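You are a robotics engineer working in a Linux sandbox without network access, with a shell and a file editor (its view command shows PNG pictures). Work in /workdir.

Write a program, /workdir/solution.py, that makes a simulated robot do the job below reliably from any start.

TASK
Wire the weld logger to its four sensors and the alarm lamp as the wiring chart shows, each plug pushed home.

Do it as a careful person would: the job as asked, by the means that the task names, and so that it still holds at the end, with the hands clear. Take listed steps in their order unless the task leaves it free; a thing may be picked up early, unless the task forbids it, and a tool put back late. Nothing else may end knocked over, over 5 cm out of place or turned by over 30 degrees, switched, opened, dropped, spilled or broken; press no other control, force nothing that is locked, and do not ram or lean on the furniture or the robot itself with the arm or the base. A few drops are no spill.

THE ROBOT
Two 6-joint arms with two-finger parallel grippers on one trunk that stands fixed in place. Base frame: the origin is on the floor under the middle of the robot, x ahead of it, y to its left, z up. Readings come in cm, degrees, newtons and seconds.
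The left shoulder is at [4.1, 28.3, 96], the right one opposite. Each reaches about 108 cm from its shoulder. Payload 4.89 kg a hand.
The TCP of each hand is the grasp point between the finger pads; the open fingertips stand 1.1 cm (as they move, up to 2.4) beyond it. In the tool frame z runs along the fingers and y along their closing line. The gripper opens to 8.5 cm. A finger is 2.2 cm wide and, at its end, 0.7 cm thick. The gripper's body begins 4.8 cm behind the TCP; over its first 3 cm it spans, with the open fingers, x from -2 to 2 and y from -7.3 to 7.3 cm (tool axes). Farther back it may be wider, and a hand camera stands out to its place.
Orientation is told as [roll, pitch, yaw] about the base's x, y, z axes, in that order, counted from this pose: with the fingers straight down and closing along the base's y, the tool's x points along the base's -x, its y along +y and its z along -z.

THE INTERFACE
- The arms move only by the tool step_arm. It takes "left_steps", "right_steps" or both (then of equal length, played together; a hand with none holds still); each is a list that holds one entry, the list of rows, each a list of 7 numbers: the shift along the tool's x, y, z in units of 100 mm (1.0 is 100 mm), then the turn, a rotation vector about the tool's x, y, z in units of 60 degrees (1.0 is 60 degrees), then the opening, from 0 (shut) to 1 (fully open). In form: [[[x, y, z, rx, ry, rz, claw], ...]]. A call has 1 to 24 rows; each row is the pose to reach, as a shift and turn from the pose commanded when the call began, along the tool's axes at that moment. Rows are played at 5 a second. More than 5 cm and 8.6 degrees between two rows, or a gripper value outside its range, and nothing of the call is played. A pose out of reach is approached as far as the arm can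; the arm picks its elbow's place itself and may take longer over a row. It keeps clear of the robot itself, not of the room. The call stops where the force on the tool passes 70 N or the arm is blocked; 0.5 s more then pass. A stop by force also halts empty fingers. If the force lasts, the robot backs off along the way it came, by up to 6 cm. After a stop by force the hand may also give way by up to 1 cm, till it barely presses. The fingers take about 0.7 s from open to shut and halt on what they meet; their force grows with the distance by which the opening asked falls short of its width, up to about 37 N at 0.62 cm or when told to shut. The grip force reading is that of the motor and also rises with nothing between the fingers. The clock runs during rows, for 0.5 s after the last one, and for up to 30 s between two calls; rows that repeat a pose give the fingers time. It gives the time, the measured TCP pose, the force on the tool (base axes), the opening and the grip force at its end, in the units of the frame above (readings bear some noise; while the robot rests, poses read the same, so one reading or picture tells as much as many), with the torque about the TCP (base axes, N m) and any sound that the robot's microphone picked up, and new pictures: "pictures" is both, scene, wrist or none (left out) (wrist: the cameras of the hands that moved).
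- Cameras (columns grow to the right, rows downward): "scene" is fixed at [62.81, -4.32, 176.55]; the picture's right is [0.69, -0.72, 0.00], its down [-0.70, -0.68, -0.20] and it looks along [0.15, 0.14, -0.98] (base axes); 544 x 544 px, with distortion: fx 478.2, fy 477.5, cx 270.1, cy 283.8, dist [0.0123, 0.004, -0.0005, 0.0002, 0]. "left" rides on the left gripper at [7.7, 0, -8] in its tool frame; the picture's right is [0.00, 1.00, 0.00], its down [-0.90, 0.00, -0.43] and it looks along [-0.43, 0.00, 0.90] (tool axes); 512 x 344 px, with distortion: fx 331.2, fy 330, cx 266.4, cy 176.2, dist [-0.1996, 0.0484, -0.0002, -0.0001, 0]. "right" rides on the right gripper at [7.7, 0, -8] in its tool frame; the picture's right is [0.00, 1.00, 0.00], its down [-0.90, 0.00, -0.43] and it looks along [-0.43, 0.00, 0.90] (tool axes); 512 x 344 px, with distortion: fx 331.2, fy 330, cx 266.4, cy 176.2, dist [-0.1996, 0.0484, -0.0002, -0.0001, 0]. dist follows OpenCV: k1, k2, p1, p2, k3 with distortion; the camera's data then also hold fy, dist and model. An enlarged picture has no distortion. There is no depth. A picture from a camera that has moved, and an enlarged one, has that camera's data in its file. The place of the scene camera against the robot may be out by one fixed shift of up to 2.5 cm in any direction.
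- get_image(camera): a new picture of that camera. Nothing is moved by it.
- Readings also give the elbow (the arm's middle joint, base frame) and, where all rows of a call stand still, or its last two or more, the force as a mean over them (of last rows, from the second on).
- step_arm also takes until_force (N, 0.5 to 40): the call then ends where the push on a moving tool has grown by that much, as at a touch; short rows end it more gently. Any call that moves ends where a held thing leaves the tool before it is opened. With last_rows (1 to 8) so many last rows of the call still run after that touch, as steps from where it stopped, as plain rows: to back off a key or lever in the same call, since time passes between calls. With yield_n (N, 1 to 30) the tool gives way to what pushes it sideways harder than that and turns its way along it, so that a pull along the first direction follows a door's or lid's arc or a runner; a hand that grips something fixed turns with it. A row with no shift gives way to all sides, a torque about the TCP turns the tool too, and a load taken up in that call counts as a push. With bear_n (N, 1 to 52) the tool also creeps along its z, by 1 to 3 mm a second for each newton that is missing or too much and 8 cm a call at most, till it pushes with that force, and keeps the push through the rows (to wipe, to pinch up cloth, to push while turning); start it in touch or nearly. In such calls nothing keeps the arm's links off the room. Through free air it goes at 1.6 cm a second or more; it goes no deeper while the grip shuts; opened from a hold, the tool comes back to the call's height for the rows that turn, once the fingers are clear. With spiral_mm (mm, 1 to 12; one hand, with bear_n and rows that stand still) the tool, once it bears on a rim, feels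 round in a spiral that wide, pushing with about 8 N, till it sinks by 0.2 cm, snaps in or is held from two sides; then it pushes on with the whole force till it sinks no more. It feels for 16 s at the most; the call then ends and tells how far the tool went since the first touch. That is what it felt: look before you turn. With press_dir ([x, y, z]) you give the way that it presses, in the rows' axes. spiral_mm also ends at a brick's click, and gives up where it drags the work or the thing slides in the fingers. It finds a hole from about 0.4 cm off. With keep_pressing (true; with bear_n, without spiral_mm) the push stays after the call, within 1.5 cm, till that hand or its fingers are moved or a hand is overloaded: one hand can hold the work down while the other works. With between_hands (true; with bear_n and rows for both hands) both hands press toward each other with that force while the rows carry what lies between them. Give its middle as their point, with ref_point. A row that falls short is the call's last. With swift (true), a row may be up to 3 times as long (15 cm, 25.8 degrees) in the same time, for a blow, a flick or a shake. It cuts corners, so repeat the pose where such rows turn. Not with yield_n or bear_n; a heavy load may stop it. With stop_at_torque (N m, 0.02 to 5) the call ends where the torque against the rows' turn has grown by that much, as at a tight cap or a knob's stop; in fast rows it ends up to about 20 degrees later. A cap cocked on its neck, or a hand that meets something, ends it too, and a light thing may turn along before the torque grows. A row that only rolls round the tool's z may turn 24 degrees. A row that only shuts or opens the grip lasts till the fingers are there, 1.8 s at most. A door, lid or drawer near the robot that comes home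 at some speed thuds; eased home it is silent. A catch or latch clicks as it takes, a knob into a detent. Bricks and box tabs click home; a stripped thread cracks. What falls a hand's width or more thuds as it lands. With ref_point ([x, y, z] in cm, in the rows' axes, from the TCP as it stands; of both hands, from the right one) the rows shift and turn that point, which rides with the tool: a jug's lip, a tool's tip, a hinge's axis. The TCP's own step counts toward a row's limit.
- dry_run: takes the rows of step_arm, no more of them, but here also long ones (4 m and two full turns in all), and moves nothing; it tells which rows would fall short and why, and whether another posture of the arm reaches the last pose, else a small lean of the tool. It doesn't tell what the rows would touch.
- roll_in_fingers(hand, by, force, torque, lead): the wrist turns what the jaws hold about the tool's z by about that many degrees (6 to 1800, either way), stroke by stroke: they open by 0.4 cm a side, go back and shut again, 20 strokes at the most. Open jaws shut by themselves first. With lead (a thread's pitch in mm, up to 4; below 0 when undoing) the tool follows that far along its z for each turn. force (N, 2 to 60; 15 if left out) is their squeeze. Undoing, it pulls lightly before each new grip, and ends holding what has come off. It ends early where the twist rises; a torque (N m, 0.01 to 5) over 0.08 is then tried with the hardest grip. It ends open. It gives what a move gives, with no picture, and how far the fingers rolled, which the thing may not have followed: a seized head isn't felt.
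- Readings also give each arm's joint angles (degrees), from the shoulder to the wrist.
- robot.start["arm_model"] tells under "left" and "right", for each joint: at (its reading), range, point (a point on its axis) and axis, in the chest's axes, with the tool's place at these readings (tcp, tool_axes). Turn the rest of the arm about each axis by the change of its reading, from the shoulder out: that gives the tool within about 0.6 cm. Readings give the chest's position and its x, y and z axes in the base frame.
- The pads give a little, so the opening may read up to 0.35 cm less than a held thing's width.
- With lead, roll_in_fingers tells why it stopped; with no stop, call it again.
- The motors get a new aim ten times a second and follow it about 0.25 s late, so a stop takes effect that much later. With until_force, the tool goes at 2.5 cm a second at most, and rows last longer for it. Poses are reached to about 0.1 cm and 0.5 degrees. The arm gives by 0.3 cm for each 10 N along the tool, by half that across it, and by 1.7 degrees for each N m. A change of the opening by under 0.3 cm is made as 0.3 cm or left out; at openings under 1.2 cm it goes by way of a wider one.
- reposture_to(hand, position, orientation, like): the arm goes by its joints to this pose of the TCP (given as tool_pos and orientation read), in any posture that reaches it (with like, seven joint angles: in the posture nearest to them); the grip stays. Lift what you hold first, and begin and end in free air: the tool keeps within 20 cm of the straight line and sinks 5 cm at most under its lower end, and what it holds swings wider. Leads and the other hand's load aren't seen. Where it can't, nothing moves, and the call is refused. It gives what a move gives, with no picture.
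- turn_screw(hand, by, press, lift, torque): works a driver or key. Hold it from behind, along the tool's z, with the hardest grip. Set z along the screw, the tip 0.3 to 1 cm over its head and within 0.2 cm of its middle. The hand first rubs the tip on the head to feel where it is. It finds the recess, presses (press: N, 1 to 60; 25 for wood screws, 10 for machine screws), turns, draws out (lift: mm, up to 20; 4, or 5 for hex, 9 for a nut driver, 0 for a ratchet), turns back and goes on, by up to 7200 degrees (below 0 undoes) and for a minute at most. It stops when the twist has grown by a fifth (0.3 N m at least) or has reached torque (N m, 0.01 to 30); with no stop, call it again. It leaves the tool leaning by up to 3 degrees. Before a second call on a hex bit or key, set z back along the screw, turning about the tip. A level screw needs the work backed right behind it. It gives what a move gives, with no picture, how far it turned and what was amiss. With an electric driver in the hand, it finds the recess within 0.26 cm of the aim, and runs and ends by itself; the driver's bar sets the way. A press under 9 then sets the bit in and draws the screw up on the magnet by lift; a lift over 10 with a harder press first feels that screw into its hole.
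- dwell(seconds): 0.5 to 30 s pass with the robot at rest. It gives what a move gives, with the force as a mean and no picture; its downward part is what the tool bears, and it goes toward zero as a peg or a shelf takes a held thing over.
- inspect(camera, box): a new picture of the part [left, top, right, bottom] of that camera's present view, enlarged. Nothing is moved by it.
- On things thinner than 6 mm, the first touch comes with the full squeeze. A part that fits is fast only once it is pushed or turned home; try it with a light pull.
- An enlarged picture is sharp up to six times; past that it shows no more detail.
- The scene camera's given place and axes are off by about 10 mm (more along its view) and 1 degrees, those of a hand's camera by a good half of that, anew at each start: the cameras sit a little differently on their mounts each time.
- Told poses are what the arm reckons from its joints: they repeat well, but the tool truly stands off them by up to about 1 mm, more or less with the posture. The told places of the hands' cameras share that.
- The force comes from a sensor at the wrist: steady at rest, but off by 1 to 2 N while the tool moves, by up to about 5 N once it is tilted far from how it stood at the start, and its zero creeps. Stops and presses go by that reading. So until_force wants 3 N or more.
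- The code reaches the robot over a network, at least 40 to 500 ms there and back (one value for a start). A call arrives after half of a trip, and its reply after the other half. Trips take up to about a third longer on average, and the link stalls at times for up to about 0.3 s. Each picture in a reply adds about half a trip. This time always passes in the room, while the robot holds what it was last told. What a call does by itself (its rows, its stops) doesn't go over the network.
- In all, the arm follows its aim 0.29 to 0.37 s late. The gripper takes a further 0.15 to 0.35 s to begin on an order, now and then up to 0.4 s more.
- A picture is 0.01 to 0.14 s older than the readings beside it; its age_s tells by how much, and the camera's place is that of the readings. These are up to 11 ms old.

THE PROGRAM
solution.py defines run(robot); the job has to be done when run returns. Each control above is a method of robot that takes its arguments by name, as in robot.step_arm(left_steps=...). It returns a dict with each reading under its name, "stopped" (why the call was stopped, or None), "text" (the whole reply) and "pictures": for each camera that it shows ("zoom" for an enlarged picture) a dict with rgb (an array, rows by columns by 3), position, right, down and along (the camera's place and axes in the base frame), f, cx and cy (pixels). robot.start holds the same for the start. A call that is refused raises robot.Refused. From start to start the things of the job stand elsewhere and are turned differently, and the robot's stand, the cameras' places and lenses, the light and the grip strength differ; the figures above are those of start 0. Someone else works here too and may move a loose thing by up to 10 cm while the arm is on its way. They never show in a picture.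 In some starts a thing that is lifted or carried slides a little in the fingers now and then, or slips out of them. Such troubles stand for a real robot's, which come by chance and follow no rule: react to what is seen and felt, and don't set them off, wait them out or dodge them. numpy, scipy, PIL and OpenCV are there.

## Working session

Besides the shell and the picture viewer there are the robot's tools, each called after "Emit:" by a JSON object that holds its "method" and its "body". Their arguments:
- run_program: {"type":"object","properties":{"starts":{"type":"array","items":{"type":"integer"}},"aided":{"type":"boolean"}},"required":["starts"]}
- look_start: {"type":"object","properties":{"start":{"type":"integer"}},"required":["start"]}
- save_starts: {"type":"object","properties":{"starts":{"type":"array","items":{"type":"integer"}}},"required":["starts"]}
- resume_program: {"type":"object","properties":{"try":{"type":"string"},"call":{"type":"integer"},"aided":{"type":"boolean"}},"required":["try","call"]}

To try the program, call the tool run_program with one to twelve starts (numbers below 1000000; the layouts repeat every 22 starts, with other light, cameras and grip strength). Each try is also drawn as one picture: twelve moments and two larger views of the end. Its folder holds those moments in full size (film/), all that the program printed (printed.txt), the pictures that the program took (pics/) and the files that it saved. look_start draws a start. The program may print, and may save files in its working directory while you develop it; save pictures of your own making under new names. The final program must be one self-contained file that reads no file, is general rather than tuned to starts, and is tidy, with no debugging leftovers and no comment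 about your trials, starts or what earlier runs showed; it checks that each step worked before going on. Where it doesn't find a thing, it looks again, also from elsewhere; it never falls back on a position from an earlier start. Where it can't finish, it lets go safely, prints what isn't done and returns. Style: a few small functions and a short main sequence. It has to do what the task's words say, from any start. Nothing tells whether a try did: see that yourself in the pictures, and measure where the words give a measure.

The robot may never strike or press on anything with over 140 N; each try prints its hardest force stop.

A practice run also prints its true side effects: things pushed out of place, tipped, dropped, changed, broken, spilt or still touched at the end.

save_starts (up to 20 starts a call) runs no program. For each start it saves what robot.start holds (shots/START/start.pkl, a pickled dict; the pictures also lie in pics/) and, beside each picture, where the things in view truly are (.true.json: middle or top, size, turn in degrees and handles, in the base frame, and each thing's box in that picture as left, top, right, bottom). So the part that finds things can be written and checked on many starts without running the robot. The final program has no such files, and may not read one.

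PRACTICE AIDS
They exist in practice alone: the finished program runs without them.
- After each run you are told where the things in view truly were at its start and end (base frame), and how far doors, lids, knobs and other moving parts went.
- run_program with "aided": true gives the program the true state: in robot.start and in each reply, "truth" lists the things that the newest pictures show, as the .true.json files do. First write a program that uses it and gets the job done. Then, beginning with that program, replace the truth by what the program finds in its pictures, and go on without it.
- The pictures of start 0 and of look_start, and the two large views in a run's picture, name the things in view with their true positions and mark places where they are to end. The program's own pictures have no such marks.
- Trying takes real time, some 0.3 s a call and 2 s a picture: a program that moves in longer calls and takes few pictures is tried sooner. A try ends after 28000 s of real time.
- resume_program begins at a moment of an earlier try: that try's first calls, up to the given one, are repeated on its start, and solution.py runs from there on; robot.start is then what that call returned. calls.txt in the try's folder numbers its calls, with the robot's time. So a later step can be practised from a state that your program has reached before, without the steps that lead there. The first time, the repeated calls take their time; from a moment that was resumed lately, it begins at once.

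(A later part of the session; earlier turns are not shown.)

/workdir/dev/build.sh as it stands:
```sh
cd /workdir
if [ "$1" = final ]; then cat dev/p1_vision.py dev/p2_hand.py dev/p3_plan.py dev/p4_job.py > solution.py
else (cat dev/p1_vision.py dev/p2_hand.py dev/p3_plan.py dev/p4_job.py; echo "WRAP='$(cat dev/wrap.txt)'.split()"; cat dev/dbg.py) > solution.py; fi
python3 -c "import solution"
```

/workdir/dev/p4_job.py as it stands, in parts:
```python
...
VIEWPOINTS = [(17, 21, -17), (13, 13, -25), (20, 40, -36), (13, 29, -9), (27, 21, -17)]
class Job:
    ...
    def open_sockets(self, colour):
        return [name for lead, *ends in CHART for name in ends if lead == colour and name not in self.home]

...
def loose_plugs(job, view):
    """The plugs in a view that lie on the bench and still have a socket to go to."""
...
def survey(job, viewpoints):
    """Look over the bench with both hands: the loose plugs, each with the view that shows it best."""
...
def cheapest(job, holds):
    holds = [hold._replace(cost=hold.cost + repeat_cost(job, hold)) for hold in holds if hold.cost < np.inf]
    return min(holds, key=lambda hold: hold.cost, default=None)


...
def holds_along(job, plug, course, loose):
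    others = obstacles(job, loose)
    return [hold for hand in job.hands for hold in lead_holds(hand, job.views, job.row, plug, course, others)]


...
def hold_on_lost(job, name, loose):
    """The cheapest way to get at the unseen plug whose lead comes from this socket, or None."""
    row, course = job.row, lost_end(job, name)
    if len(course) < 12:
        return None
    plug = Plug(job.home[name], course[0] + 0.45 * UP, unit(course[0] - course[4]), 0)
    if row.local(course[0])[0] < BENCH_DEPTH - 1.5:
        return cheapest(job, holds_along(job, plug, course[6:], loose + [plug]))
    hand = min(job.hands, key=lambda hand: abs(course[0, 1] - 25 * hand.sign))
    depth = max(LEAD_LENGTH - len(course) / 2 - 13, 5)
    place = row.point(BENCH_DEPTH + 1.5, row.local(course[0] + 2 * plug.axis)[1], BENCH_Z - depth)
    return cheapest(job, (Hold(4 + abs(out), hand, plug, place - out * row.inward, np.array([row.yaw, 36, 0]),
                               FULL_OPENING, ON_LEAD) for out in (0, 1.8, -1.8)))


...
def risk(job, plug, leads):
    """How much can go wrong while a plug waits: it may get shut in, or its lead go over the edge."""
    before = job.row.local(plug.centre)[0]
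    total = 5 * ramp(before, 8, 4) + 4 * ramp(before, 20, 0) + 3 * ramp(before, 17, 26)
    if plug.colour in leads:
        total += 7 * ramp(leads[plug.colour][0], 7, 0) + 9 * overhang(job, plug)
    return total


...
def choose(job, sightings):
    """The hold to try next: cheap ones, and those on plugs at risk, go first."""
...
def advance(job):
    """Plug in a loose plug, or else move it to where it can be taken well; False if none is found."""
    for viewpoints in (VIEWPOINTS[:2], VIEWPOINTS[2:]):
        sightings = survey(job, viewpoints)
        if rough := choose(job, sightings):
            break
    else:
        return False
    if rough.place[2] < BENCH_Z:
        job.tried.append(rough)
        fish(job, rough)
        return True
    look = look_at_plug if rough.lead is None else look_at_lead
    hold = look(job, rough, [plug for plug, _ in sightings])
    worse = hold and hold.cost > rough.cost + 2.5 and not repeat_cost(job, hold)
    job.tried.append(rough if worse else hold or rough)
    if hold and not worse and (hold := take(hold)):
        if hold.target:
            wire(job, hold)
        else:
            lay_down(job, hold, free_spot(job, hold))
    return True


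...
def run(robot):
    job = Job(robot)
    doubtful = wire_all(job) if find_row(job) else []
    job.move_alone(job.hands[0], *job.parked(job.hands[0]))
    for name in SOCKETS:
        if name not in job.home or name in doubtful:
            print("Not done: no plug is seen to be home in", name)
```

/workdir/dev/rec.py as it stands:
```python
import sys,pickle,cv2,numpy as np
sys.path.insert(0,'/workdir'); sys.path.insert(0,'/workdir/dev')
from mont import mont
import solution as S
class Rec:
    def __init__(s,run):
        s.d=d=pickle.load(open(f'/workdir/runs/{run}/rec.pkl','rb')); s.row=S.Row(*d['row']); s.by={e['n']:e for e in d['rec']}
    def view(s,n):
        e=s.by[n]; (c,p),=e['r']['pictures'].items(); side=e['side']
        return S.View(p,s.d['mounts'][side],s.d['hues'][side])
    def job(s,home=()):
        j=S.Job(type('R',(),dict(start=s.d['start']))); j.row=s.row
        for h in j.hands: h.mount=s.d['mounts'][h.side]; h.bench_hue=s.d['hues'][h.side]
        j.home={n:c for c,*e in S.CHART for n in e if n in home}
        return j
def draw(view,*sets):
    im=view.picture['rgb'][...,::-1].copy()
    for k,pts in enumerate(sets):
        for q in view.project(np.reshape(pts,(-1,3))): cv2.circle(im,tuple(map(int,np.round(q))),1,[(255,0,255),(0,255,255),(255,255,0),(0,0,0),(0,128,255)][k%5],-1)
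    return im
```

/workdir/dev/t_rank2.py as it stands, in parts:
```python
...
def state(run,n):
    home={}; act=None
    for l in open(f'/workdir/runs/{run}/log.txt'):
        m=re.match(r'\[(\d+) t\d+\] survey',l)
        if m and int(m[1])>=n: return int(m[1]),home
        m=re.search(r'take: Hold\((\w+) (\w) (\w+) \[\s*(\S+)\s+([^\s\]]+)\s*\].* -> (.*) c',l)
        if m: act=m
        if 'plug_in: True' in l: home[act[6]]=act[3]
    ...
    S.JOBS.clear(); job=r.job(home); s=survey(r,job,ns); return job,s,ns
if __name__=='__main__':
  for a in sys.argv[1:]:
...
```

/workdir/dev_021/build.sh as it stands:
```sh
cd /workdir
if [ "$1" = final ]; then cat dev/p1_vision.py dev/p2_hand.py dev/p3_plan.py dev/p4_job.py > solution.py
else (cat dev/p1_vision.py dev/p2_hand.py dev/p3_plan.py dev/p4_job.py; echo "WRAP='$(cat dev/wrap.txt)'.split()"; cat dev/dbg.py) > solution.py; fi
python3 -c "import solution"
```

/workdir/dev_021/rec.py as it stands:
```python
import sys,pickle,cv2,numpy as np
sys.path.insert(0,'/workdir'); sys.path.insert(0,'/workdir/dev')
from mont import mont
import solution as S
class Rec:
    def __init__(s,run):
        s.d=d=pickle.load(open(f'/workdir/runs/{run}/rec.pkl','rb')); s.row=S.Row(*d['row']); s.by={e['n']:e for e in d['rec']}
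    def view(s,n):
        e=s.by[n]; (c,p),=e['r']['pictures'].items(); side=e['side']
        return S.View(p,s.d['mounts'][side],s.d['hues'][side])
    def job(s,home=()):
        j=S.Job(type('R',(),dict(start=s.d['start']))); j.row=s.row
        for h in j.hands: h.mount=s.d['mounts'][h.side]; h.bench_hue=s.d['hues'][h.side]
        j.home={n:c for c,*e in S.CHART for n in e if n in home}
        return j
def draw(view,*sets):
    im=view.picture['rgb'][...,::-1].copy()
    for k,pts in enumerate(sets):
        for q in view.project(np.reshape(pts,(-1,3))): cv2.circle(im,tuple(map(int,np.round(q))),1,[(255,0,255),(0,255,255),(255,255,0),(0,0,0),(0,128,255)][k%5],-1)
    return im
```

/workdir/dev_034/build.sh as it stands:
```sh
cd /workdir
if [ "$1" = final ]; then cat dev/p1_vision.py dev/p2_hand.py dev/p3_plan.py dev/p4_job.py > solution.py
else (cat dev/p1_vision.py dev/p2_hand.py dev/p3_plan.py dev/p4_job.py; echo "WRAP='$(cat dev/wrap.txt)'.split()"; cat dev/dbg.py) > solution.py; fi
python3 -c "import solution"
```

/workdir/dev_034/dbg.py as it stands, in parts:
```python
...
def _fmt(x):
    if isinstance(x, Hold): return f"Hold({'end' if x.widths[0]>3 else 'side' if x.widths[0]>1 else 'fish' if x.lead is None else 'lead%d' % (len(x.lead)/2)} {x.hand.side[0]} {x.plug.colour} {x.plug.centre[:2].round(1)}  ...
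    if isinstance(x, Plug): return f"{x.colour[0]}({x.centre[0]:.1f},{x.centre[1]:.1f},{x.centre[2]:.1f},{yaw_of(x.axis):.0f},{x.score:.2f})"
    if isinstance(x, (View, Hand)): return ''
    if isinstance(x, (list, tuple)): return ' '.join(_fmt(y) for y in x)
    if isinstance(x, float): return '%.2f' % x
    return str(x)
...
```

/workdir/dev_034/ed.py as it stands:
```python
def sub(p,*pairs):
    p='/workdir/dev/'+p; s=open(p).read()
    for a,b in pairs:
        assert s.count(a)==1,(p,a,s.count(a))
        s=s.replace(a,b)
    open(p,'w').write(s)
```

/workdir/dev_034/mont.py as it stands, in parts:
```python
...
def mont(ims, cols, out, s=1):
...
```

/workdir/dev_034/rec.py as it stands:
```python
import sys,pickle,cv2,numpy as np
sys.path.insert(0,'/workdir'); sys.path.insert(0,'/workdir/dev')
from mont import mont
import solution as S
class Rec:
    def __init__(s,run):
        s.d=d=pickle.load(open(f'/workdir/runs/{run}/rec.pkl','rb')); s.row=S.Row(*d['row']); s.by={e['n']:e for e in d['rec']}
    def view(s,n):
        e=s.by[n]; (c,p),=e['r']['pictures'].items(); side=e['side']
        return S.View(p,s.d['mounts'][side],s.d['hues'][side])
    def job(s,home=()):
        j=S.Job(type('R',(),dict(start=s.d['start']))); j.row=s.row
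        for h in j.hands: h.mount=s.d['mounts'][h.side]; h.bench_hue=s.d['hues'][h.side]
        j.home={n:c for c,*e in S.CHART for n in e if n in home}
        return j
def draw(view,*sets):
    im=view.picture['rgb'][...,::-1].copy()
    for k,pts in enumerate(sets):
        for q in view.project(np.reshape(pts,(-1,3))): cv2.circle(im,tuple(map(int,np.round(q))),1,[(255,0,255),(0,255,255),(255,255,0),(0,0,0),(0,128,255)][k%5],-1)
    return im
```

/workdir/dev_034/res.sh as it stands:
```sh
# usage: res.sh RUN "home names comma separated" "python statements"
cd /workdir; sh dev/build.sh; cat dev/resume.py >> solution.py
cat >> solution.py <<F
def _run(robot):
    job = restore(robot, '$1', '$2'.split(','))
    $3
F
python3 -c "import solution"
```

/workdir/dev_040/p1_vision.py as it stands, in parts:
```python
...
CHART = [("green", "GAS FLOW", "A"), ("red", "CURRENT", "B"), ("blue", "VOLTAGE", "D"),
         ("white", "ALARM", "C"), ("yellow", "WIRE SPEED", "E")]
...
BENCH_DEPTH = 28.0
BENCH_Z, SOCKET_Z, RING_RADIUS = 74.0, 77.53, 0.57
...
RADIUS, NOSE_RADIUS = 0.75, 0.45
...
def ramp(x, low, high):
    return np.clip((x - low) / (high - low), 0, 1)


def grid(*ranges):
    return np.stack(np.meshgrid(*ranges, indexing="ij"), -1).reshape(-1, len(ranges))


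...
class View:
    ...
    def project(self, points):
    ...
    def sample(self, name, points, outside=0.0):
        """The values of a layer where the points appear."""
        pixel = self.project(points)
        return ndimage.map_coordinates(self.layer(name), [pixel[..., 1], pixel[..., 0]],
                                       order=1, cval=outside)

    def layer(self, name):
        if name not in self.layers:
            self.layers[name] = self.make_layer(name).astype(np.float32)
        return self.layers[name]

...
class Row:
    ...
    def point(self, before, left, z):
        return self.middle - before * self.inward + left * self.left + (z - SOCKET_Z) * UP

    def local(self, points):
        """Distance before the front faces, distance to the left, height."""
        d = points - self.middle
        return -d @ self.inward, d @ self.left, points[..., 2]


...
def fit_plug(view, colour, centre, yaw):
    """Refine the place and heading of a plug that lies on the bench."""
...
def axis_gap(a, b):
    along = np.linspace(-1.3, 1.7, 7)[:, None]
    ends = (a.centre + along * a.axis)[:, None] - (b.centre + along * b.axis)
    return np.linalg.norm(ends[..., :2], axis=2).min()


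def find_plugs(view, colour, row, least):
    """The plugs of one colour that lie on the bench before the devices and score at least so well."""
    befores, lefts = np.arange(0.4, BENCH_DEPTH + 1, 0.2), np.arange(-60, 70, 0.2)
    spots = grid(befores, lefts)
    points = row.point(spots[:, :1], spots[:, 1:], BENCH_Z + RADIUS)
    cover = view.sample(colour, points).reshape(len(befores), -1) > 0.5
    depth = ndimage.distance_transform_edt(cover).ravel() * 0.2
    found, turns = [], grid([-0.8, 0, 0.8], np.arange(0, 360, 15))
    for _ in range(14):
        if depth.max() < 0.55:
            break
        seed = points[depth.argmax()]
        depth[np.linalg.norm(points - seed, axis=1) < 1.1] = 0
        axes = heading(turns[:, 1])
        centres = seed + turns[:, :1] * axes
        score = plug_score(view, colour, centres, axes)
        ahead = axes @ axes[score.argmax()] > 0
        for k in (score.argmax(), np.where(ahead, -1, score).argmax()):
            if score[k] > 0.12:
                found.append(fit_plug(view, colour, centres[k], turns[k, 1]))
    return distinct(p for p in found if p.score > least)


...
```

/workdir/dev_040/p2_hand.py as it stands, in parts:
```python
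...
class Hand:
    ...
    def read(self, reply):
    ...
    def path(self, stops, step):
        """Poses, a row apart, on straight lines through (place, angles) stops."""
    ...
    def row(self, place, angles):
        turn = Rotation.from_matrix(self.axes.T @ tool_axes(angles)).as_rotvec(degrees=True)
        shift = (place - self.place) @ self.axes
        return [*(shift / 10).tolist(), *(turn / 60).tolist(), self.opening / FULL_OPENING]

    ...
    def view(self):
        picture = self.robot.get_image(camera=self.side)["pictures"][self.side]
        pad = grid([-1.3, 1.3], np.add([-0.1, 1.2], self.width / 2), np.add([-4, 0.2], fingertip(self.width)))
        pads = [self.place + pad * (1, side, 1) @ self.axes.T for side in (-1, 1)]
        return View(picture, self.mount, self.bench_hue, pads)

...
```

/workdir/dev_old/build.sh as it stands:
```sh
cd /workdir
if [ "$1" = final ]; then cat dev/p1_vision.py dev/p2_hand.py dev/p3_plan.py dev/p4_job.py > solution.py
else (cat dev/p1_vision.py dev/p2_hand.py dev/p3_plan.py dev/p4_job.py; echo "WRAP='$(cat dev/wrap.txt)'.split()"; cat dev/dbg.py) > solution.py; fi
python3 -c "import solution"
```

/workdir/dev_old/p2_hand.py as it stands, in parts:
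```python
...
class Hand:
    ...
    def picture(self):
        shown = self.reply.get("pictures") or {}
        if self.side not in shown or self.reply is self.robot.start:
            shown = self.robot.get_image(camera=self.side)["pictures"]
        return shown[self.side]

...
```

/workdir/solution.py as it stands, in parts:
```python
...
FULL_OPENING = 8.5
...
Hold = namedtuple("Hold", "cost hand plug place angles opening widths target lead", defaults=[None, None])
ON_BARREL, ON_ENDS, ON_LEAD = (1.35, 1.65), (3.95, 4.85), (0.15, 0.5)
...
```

View /workdir/v/a.png

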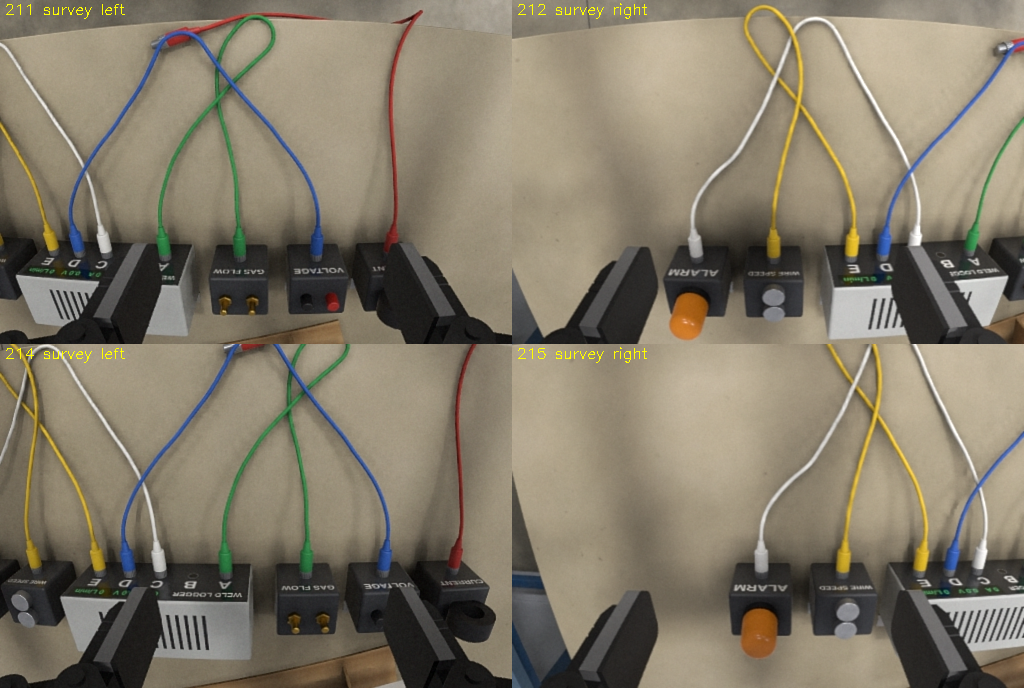

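```bash
cd /workdir/dev; cat > t_276.py <<'E'
from t_choose import *
from scipy import ndimage
r=Rec('043_start276'); job=r.job(set(S.SOCKETS)-{'B'}); row=job.row
ims=[]
for n in (211,212,214):
    v=r.view(n)
    p=S.fit_plug(v,'red',np.array([58.8,7.5,74.75]),-81); print(n,S._fmt(p))
    befores, lefts = np.arange(0.4, 29, 0.2), np.arange(-60, 70, 0.2)
    spots = S.grid(befores, lefts); points = row.point(spots[:, :1], spots[:, 1:], 74.75)
    cover = v.sample('red', points).reshape(len(befores), -1) > 0.5
    near=np.linalg.norm(points-p.centre,axis=1)<3
    for it in (0,1,2,3):
        c=ndimage.binary_closing(cover,iterations=it) if it else cover
        d=ndimage.distance_transform_edt(c).ravel()*.2
        print('  ',it,d[near].max(), (d[~near]>=.55).sum())
    q=v.project(p.centre).astype(int); 
    im=v.picture['rgb'][...,::-1]; im=np.pad(im,((40,40),(40,40),(0,0)))[q[1]:q[1]+80,q[0]:q[0]+80]
    l=np.pad((v.layer('red')*255).astype(np.uint8),40)[q[1]:q[1]+80,q[0]:q[0]+80]
    ims+=[cv2.resize(im,None,fx=4,fy=4),cv2.resize(np.dstack([l]*3),None,fx=4,fy=4)]
mont(ims,2,'/workdir/v/a.png')
E
python3 t_276.py
```

```text
211 r(59.6,6.6,74.8,-74,0.41)
   0 0.447213595499958 34
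   1 0.447213595499958 19
   2 0.447213595499958 15
   3 0.7211102550927979 11
212 r(59.3,7.2,74.8,-63,0.17)
   0 0.28284271247461906 0
   1 0.28284271247461906 0
   2 0.4 0
   3 0.5656854249492381 0
214 r(59.8,6.7,74.8,-76,0.18)
   0 0.4 42
   1 0.4 27
   2 0.4 22
   3 0.4 17Traceback (most recent call last):
  File "/workdir/dev/t_276.py", line 19, in <module>
    ims+=[cv2.resize(im,None,fx=4,fy=4),cv2.resize(np.dstack([l]*3),None,fx=4,fy=4)]
          ~~~~~~~~~~^^^^^^^^^^^^^^^^^^^
cv2.error: OpenCV(4.12.0) /io/opencv/modules/imgproc/src/resize.cpp:4208: error: (-215:Assertion failed) !ssize.empty() in function 'resize'
```

View /workdir/v/a.png

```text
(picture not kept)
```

```bash
cd /workdir/dev; nproc; cat > t_seed.py <<'E'
from t_rank2 import *
import inspect,glob,os
from multiprocessing import Pool
src=inspect.getsource(S.find_plugs)
old=S.find_plugs
exec(src.replace('depth.max() < 0.55','depth.max() < 0.42'),S.__dict__); new=S.find_plugs
def one(run):
    r=Rec(run); out=[]; cnt=0; tt=[0,0]
    for n,e in r.by.items():
        if e['fn']=='survey' and e['r'].get('pictures') and n<330:
            st=state(run,n)
            if not st: continue
            job=r.job(st[1]); v=r.view(n); cnt+=1
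            t=time.time(); S.find_plugs=old; a=S.loose_plugs(job,v); t1=time.time(); S.find_plugs=new; b=S.loose_plugs(job,v); tt[0]+=t1-t; tt[1]+=time.time()-t1
            for p in b:
                if all(q.colour!=p.colour or S.axis_gap(p,q)>1 for q in a):
                    q=v.project(p.centre).astype(int); im=draw(v,p.centre+np.array([[3.3],[3.6],[3.9]])*p.axis)
                    im=np.pad(im,((240,240),(240,240),(0,0)))[q[1]+200:q[1]+280,q[0]+200:q[0]+280]; im=cv2.resize(im,None,fx=2,fy=2)
                    cv2.putText(im,f"{run[-3:]}:{n} {p.colour[0]}{p.score:.2f}",(2,12),0,.42,(0,255,255),1)
                    out.append((p.score,im,sum(q.colour==p.colour for q in a),len(job.open_sockets(p.colour))))
    return out,cnt,tt
if __name__=='__main__':
    runs=[os.path.basename(d) for d in sorted(glob.glob('/workdir/runs/04[23]_*'))]
    res=Pool(os.cpu_count()).map(one,runs,1)
    out=sorted([o for r in res for o in r[0]],key=lambda o:-o[0]); print(len(out),'new in',sum(r[1] for r in res),'views',np.sum([r[2] for r in res],0))
    print([(round(o[0],2),o[2],o[3]) for o in out])
    mont([o[1] for o in out[:42]],7,'/workdir/v/a.png')
E
OMP_NUM_THREADS=1 timeout 560 python3 t_seed.py
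```

```text
2
10 new in 800 views [225.59 230.4 ]
[(np.float32(0.43), 2, 2), (np.float32(0.41), 1, 2), (np.float32(0.38), 1, 2), (np.float32(0.32), 3, 2), (np.float32(0.27), 2, 2), (np.float32(0.27), 2, 2), (np.float32(0.26), 2, 2), (np.float32(0.25), 2, 2), (np.float32(0.24), 1, 2), (np.float32(0.24), 2, 2)]
```

View /workdir/v/a.png

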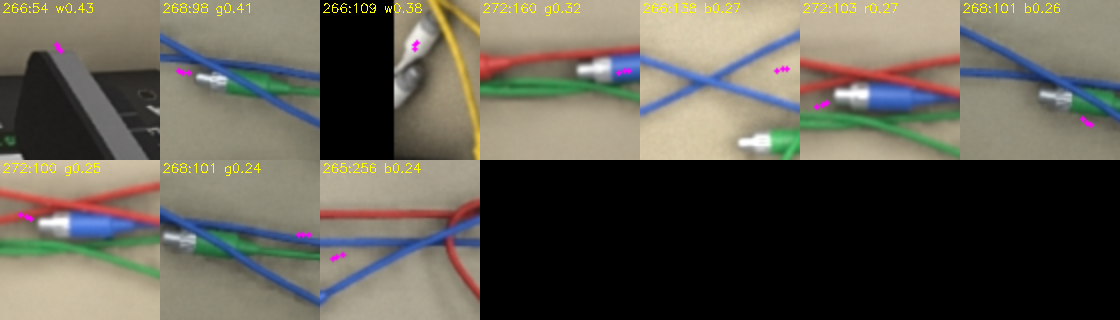

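```bash
cd /workdir/dev; python3 - <<'E'
s=open('t_seed.py').read()
s=s.replace("src.replace('depth.max() < 0.55','depth.max() < 0.42')","""src.replace('''    cover = view.sample(colour, points).reshape(len(befores), -1) > 0.5
''','''    cover, clutter = (view.sample(name, points).reshape(len(befores), -1) for name in (colour, "clutter"))
    cover = (cover > 0.5) | ndimage.binary_closing(cover > 0.5, iterations=3) & (clutter > 0.1)
''')""")
open('t_seed.py','w').write(s)
E
OMP_NUM_THREADS=1 timeout 560 python3 t_seed.py
```

```text
27 new in 800 views [227.75 246.92]
[(np.float32(0.45), 0, 1), (np.float32(0.38), 0, 1), (np.float32(0.38), 1, 2), (np.float32(0.36), 3, 2), (np.float32(0.34), 3, 2), (np.float32(0.33), 3, 2), (np.float32(0.31), 2, 2), (np.float32(0.31), 2, 2), (np.float32(0.31), 2, 2), (np.float32(0.3), 2, 2), (np.float32(0.29), 2, 2), (np.float32(0.29), 2, 2), (np.float32(0.29), 2, 2), (np.float32(0.29), 2, 2), (np.float32(0.28), 2, 2), (np.float32(0.28), 1, 2), (np.float32(0.27), 2, 2), (np.float32(0.27), 2, 2), (np.float32(0.27), 2, 2), (np.float32(0.27), 2, 2), (np.float32(0.26), 2, 2), (np.float32(0.25), 2, 2), (np.float32(0.25), 2, 2), (np.float32(0.24), 2, 2), (np.float32(0.24), 2, 2), (np.float32(0.22), 2, 2), (np.float32(0.22), 2, 2)]
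```

View /workdir/v/a.png

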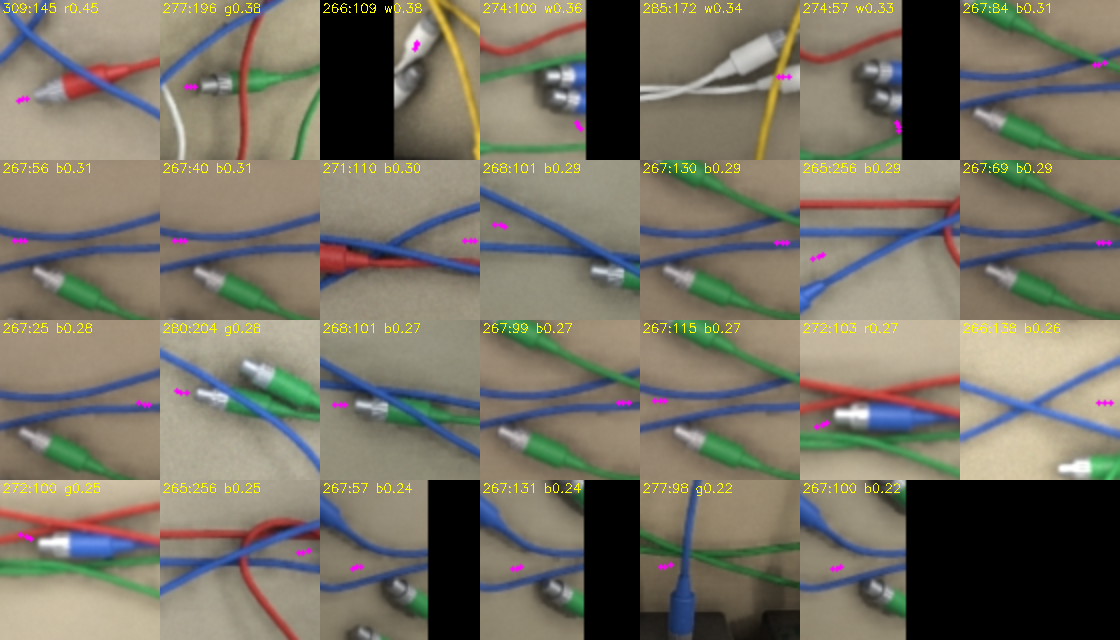

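```bash
cd /workdir/dev; cat > t_276.py <<'E'
from t_choose import *
from scipy import ndimage
r=Rec('043_start276'); job=r.job(set(S.SOCKETS)-{'B'}); row=job.row
ims=[]
for n in (211,):
    v=r.view(n)
    p=S.fit_plug(v,'red',np.array([58.8,7.5,74.75]),-81); print(n,S._fmt(p))
    b,l,_=row.local(p.centre)
    befores, lefts = np.arange(b-3, b+3, 0.2), np.arange(l-5, l+5, 0.2)
    spots = S.grid(befores, lefts); points = row.point(spots[:, :1], spots[:, 1:], 74.75)
    for name in ('red','blue','clutter','bench'):
        c=v.sample(name,points).reshape(len(befores),-1)
        ims.append(cv2.resize(np.dstack([(c*255).astype(np.uint8)]*3),None,fx=8,fy=8,interpolation=0))
    px=v.project(points).astype(np.float32).reshape(len(befores),-1,2)
    ims.append(cv2.resize(cv2.remap(v.picture['rgb'][...,::-1].copy(),px,None,1),None,fx=8,fy=8,interpolation=0))
mont(ims,2,'/workdir/v/a.png')
E
python3 t_276.py
```

```text
211 r(59.6,6.6,74.8,-74,0.41)
```

View /workdir/v/a.png

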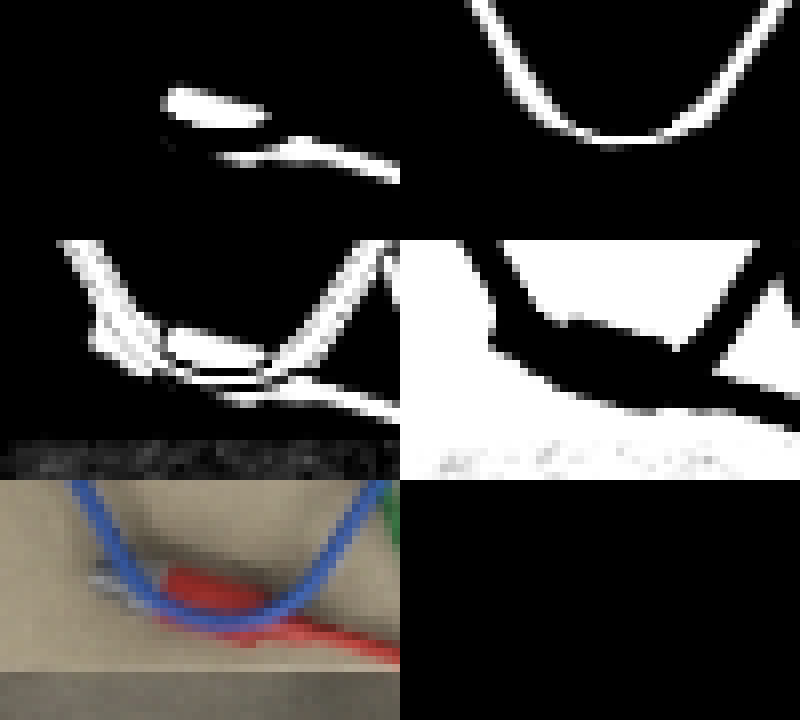

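```bash
cd /workdir/dev; python3 - <<'E'
s=open('t_seed.py').read()
a=s.index("''','''")+7; b=s.index("''')",a)
s=s[:a]+'''    covers = {lead: view.sample(lead, points).reshape(len(befores), -1) > 0.5 for lead, _, _ in CHART}
    cover, others = covers.pop(colour), ndimage.binary_dilation(np.any(list(covers.values()), 0), iterations=2)
    cover |= others & ndimage.binary_closing(cover, np.ones((7, 7)))
'''+s[b:]
open('t_seed.py','w').write(s)
E
OMP_NUM_THREADS=1 timeout 570 python3 t_seed.py
```

```text
16 new in 800 views [220.96 291.43]
[(np.float32(0.48), 0, 1), (np.float32(0.45), 0, 1), (np.float32(0.45), 0, 1), (np.float32(0.43), 1, 2), (np.float32(0.42), 0, 1), (np.float32(0.41), 0, 1), (np.float32(0.41), 1, 2), (np.float32(0.4), 1, 2), (np.float32(0.4), 0, 1), (np.float32(0.39), 0, 1), (np.float32(0.38), 0, 1), (np.float32(0.38), 0, 1), (np.float32(0.38), 0, 1), (np.float32(0.37), 0, 1), (np.float32(0.33), 1, 1), (np.float32(0.29), 1, 2)]
```

View /workdir/v/a.png

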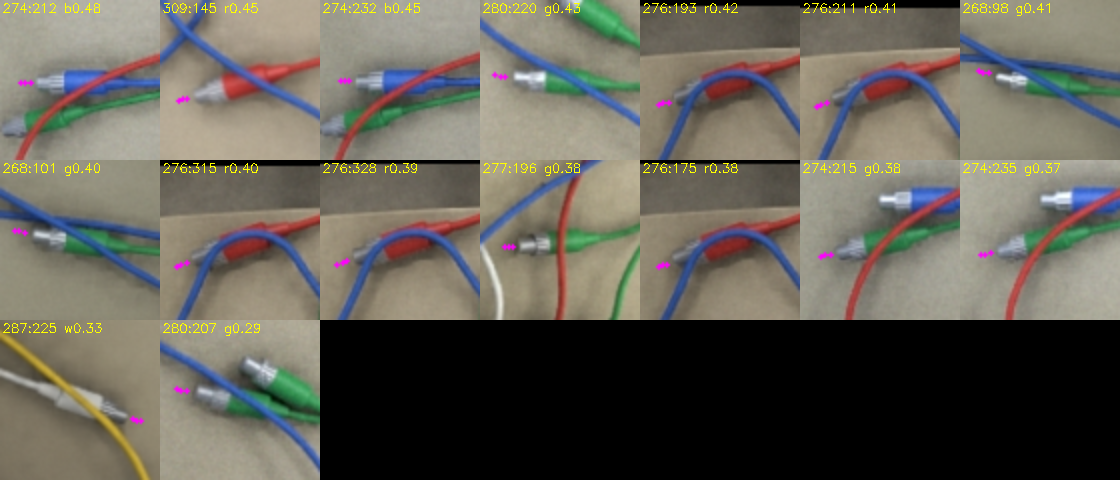

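```bash
cd /workdir/dev; cp -r ../dev ../dev_043; python3 - <<'E'
from ed import sub
sub('p1_vision.py',('''def find_plugs(view, colour, row, least):
    """The plugs of one colour that lie on the bench before the devices and score at least so well."""
    befores, lefts = np.arange(0.4, BENCH_DEPTH + 1, 0.2), np.arange(-60, 70, 0.2)
    spots = grid(befores, lefts)
    points = row.point(spots[:, :1], spots[:, 1:], BENCH_Z + RADIUS)
    cover = view.sample(colour, points).reshape(len(befores), -1) > 0.5
    depth = ndimage.distance_transform_edt(cover).ravel() * 0.2
''','''def colour_depth(view, colour, row):
    """Points over the bench, and how deep each lies within a colour, seen through other leads."""
    befores, lefts = np.arange(0.4, BENCH_DEPTH + 1, 0.2), np.arange(-60, 70, 0.2)
    spots = grid(befores, lefts)
    points = row.point(spots[:, :1], spots[:, 1:], BENCH_Z + RADIUS)
    covers = {lead: view.sample(lead, points).reshape(len(befores), -1) > 0.5 for lead, _, _ in CHART}
    cover, others = covers.pop(colour), np.any(list(covers.values()), 0)
    cover |= ndimage.binary_dilation(others, iterations=2) & ndimage.binary_closing(cover, np.ones((7, 7)))
    return points, ndimage.distance_transform_edt(cover).ravel() * 0.2


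def find_plugs(view, colour, row, least):
    """The plugs of one colour that lie on the bench before the devices and score at least so well."""
    points, depth = colour_depth(view, colour, row)
'''))
sub('p4_job.py',
('''    if row.local(course[0])[0] < BENCH_DEPTH - 1.5:
        return cheapest(job, holds_along(job, plug, course[6:], loose + [plug]))
''','''    hauls = holds_along(job, plug, course[6:], loose + [plug])
    if row.local(course[0])[0] < BENCH_DEPTH - 1.5:
        return cheapest(job, hauls)
'''),
('''    return cheapest(job, (Hold(4 + abs(out), hand, plug, place - out * row.inward, np.array([row.yaw, 36, 0]),
                               FULL_OPENING, ON_LEAD) for out in (0, 1.8, -1.8)))
''','''    below_edge = [Hold(4 + abs(out), hand, plug, place - out * row.inward, np.array([row.yaw, 36, 0]),
                       FULL_OPENING, ON_LEAD) for out in (0, 1.8, -1.8)]
    return cheapest(job, below_edge + [hold._replace(cost=hold.cost + 6) for hold in hauls])
'''),
('''    total = 5 * ramp(before, 8, 4) + 4 * ramp(before, 20, 0) + 3 * ramp(before, 17, 26)
''','''    total = np.interp(before, (0, 4, 8, 17, 20, 24, 27), (9, 8.2, 2.4, 0.6, 1, 2.3, 6))
'''),
('''    for viewpoints in (VIEWPOINTS[:2], VIEWPOINTS[2:]):
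        sightings = survey(job, viewpoints)
        if rough := choose(job, sightings):
            break
    else:
        return False
''','''    for viewpoints in (VIEWPOINTS[:2], VIEWPOINTS):
        sightings = survey(job, viewpoints)
        if (rough := choose(job, sightings)) and rough.plug.score > 0:
            break
    if not rough:
        return False
'''))
E
cd /workdir; sh dev/res.sh 043_start276 "CURRENT,VOLTAGE,GAS FLOW,A,C,D,E,WIRE SPEED,ALARM" "print(wire_all(job)); job.move_alone(job.hands[0], *job.parked(job.hands[0]))"; tail -5 solution.py
```

```text
    job.home = {n: c for c, *e in CHART for n in e if n in home}
    return job
def _run(robot):
    job = restore(robot, '043_start276', 'CURRENT,VOLTAGE,GAS FLOW,A,C,D,E,WIRE SPEED,ALARM'.split(','))
    print(wire_all(job)); job.move_alone(job.hands[0], *job.parked(job.hands[0]))
```

Emit:
{"method": "resume_program", "body": {"try": "043_start276", "call": 209}}

```text
start 276: the program ran to its end; ended at 929 s after 145 calls; force stops 0; side effects: none; picture: runs/044_start276/film.png
truly, at the start (base frame, cm): red lead middle [62.2, 18.8, 74.3]; red plug middle [62.0, 2.3, 74.7], turned 21.0 degrees; red plug middle [66.0, 2.6, 74.7], turned 24.0 degrees; blue lead middle [65.5, 31.3, 74.3]; blue plug middle [69.1, 15.1, 74.7], turned 23.0 degrees; blue plug middle [72.8, 16.4, 74.7], turned 92.0 degrees; green lead middle [80.6, 23.2, 74.3]; green plug middle [79.5, 7.1, 74.7], turned 5.0 degrees; green plug middle [83.5, 6.6, 74.7], turned 1.0 degrees; yellow lead middle [67.7, -29.3, 74.3]; yellow plug middle [66.3, -12.7, 74.7], turned 8.0 degrees; yellow plug middle [70.3, -12.9, 74.7], turned 62.0 degrees; white lead middle [81.1, -27.7, 74.3]; white plug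 middle [75.7, -12.0, 74.7], turned 47.0 degrees; white plug middle [79.6, -11.1, 74.7], turned 28.0 degrees
truly, at the end (base frame, cm): red lead middle [72.4, 16.0, 75.7]; red plug middle [84.2, 32.0, 77.6], turned -106.0 degrees; red plug middle [84.2, -0.5, 77.6], turned 92.0 degrees; blue lead middle [69.9, 7.0, 75.6]; blue plug middle [84.2, -8.5, 77.6], turned -98.0 degrees; blue plug middle [84.2, 22.5, 77.6], turned 136.0 degrees; green lead middle [68.9, 10.5, 75.2]; green plug middle [84.2, 13.0, 77.6], turned 91.0 degrees; green plug middle [84.2, 3.5, 77.6], turned 94.0 degrees; yellow lead middle [68.9, -19.3, 75.5]; yellow plug middle [84.2, -22.0, 77.6], turned -78.0 degrees; yellow plug middle [84.2, -12.5, 77.6], turned -66.0 degrees; white lead middle [69.6, -17.3, 75.4]; white plug middle [84.2, -4.5, 77.6], turned 51.0 degrees; white plug middle [84.2, -31.5, 77.6], turned -61.0 degrees
[]
home 10 calls 145
```

```bash
cd /workdir; cut -c1-200 runs/044_start276/log.txt | head -50; sh dev/build.sh; python3 -c "print([ (n,n%22) for n in range(310,334)])"
```

```text
[3 t610] survey: r(59.6,6.7,74.8,-74,0.37) 
[3 t610] choose: Hold(side l red [59.6  6.7] sc0.37 ang[-74.  12.   0.] w3.1 s-0.7 z76.51 -> B c3.0)
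[5 t615] look_at_plug: Hold(side l red [59.6  6.8] sc0.55 ang[-75.  12.   0.] w3.1 s-0.7 z76.51 -> B c6.2)
[8 t619] survey: r(59.6,6.7,74.8,-75,0.38) 
[8 t619] choose: Hold(lead2 l red [59.6  6.7] sc0.38 ang[-76.   0.   0.] w2.0 s-4.8 z76.32 -> None c6.4)
[10 t624] look_at_lead: Hold(lead2 l red [59.6  6.7] sc0.38 ang[-76.   0.   0.] w2.0 s-4.8 z76.32 -> None c5.7)
   [13] take step_arm stop=row 9 (left hand): the force on the tool changed by as much as w [] p=[58.45, 11.33, 76.78] f=[-0.1, 0.2, 1.4] w=2.0
[14 t634] take: Hold(lead2 l red [59.6  6.7] sc0.38 ang[-76.   0.   0.] w2.0 s-4.8 z76.81 -> None c5.7)
[14 t634] free_spot: [ 8.03 -0.91  0.  ]
[15 t641] carry: True
   [16] lay_down step_arm stop=row 6 (left hand): the force on the tool changed by as much as w [] p=[66.47, 10.37, 77.38] f=[-0.5, 0.3, 1.4] w=0.28
[18 t647] lay_down: None
[21 t651] survey: r(67.3,5.6,74.8,-76,0.55) 
[21 t651] choose: Hold(side l red [67.3  5.6] sc0.55 ang[-76.  12.   0.] w3.1 s-0.7 z76.51 -> B c0.0)
[23 t655] look_at_plug: Hold(side l red [67.4  5.8] sc0.75 ang[-76.  12.   0.] w3.1 s-0.7 z76.51 -> B c0.0)
   [26] take step_arm stop=row 10 (left hand): the force on the tool changed by as much as  [] p=[67.17, 6.46, 76.5] f=[-0.5, 0.0, 0.0] w=3.12
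[27 t666] take: Hold(side l red [67.4  5.8] sc0.75 ang[-76.  12.   0.] w3.1 s-0.7 z76.59 -> B c0.0)
[28 t678] carry: True
   outline tip [ 0.08  0.06 -0.12] rise -4.7 sc 0.69
   [31] plug_in step_arm stop=row 18 (left hand): the force on the tool changed by as much as  ['heard: snap'] p=[83.22, -0.52, 79.26] f=[-1.0, -0.5, -0.8] w=1.48
[31 t685] plug_in: True
   outline tip [0.19 0.01 0.  ] rise 0.0 sc 0.62
   outline tip [ 0.19 -0.01  0.  ] rise 0.0 sc 0.60
   outline tip [0.18 0.01 0.  ] rise 0.0 sc 0.54
   outline tip [0.21 0.03 0.  ] rise 0.0 sc 0.62
   outline tip [ 0.17 -0.01  0.  ] rise 0.0 sc 0.56
   outline tip [ 0.13 -0.02  0.  ] rise 0.0 sc 0.68
   outline tip [0.19 0.05 0.  ] rise 0.0 sc 0.60
   outline tip [0.2  0.05 0.  ] rise 0.0 sc 0.56
   outline tip [0.24 0.01 0.  ] rise 0.0 sc 0.53
   outline tip [0.23 0.02 0.  ] rise 0.0 sc 0.56
[48 t708] look_at_seats:  CURRENT  VOLTAGE  GAS FLOW  A  B  C  D  E  WIRE SPEED  ALARM
['GAS FLOW', 'A', 'CURRENT', 'VOLTAGE', 'D', 'ALARM', 'C', 'WIRE SPEED', 'E', 'B']
[53 t723] take: Hold(side l red [84. 32.] sc1.00 ang[-0. 12.  0.] w2.7 s-0.9 z79.34 -> None c0.0)
   [54] press_again step_arm stop=row 7 (left hand): the force on the tool changed by as much as w [] p=[83.11, 32.01, 79.36] f=[-3.4, -0.9, -0.3] w=1.48
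[56 t729] press_again: None
[61 t742] take: Hold(side l blue [84.  22.5] sc1.00 ang[-0. 12.  0.] w2.7 s-0.9 z79.35 -> None c0.0)
   [62] press_again step_arm stop=row 6 (left hand): the force on the tool changed by as much as w [] p=[83.1, 22.5, 79.36] f=[-0.4, -0.5, 0.7] w=1.48
[64 t748] press_again: None
[69 t761] take: Hold(side l green [84. 13.] sc1.00 ang[-0. 12.  0.] w2.7 s-0.9 z79.39 -> None c0.0)
   [70] press_again step_arm stop=row 6 (left hand): the force on the tool changed by as much as w [] p=[83.11, 12.99, 79.4] f=[-1.9, -0.4, 1.9] w=1.48
[72 t767] press_again: None
[77 t780] take: Hold(side l green [84.   3.5] sc1.00 ang[-0. 12.  0.] w2.7 s-0.9 z79.39 -> None c0.0)
   [78] press_again step_arm stop=row 7 (left hand): the force on the tool changed by as much as w [] p=[83.07, 3.5, 79.38] f=[-3.1, -1.0, 0.5] w=1.48
[80 t786] press_again: None
[86 t804] take: Hold(side r red [84.  -0.5] sc1.00 ang[-0. 12.  0.] w2.7 s-0.9 z79.35 -> None c0.0)
   [87] press_again step_arm stop=row 7 (right hand): the force on the tool changed by as much as  [] p=[83.09, -0.44, 79.37] f=[-3.9, -0.7, 0.3] w=1.48
[89 t811] press_again: None
[94 t823] take: Hold(side r white [83.9 -4.5] sc1.00 ang[-0. 12.  0.] w2.7 s-0.9 z79.33 -> None c0.0)
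   [95] press_again step_arm stop=row 7 (right hand): the force on the tool changed by as much as  [] p=[83.06, -4.46, 79.36] f=[-1.3, -0.2, 1.8] w=1.48
[(310, 2), (311, 3), (312, 4), (313, 5), (314, 6), (315, 7), (316, 8), (317, 9), (318, 10), (319, 11), (320, 12), (321, 13), (322, 14), (323, 15), (324, 16), (325, 17), (326, 18), (327, 19), (328, 20), (329, 21), (330, 0), (331, 1), (332, 2), (333, 3)]
```

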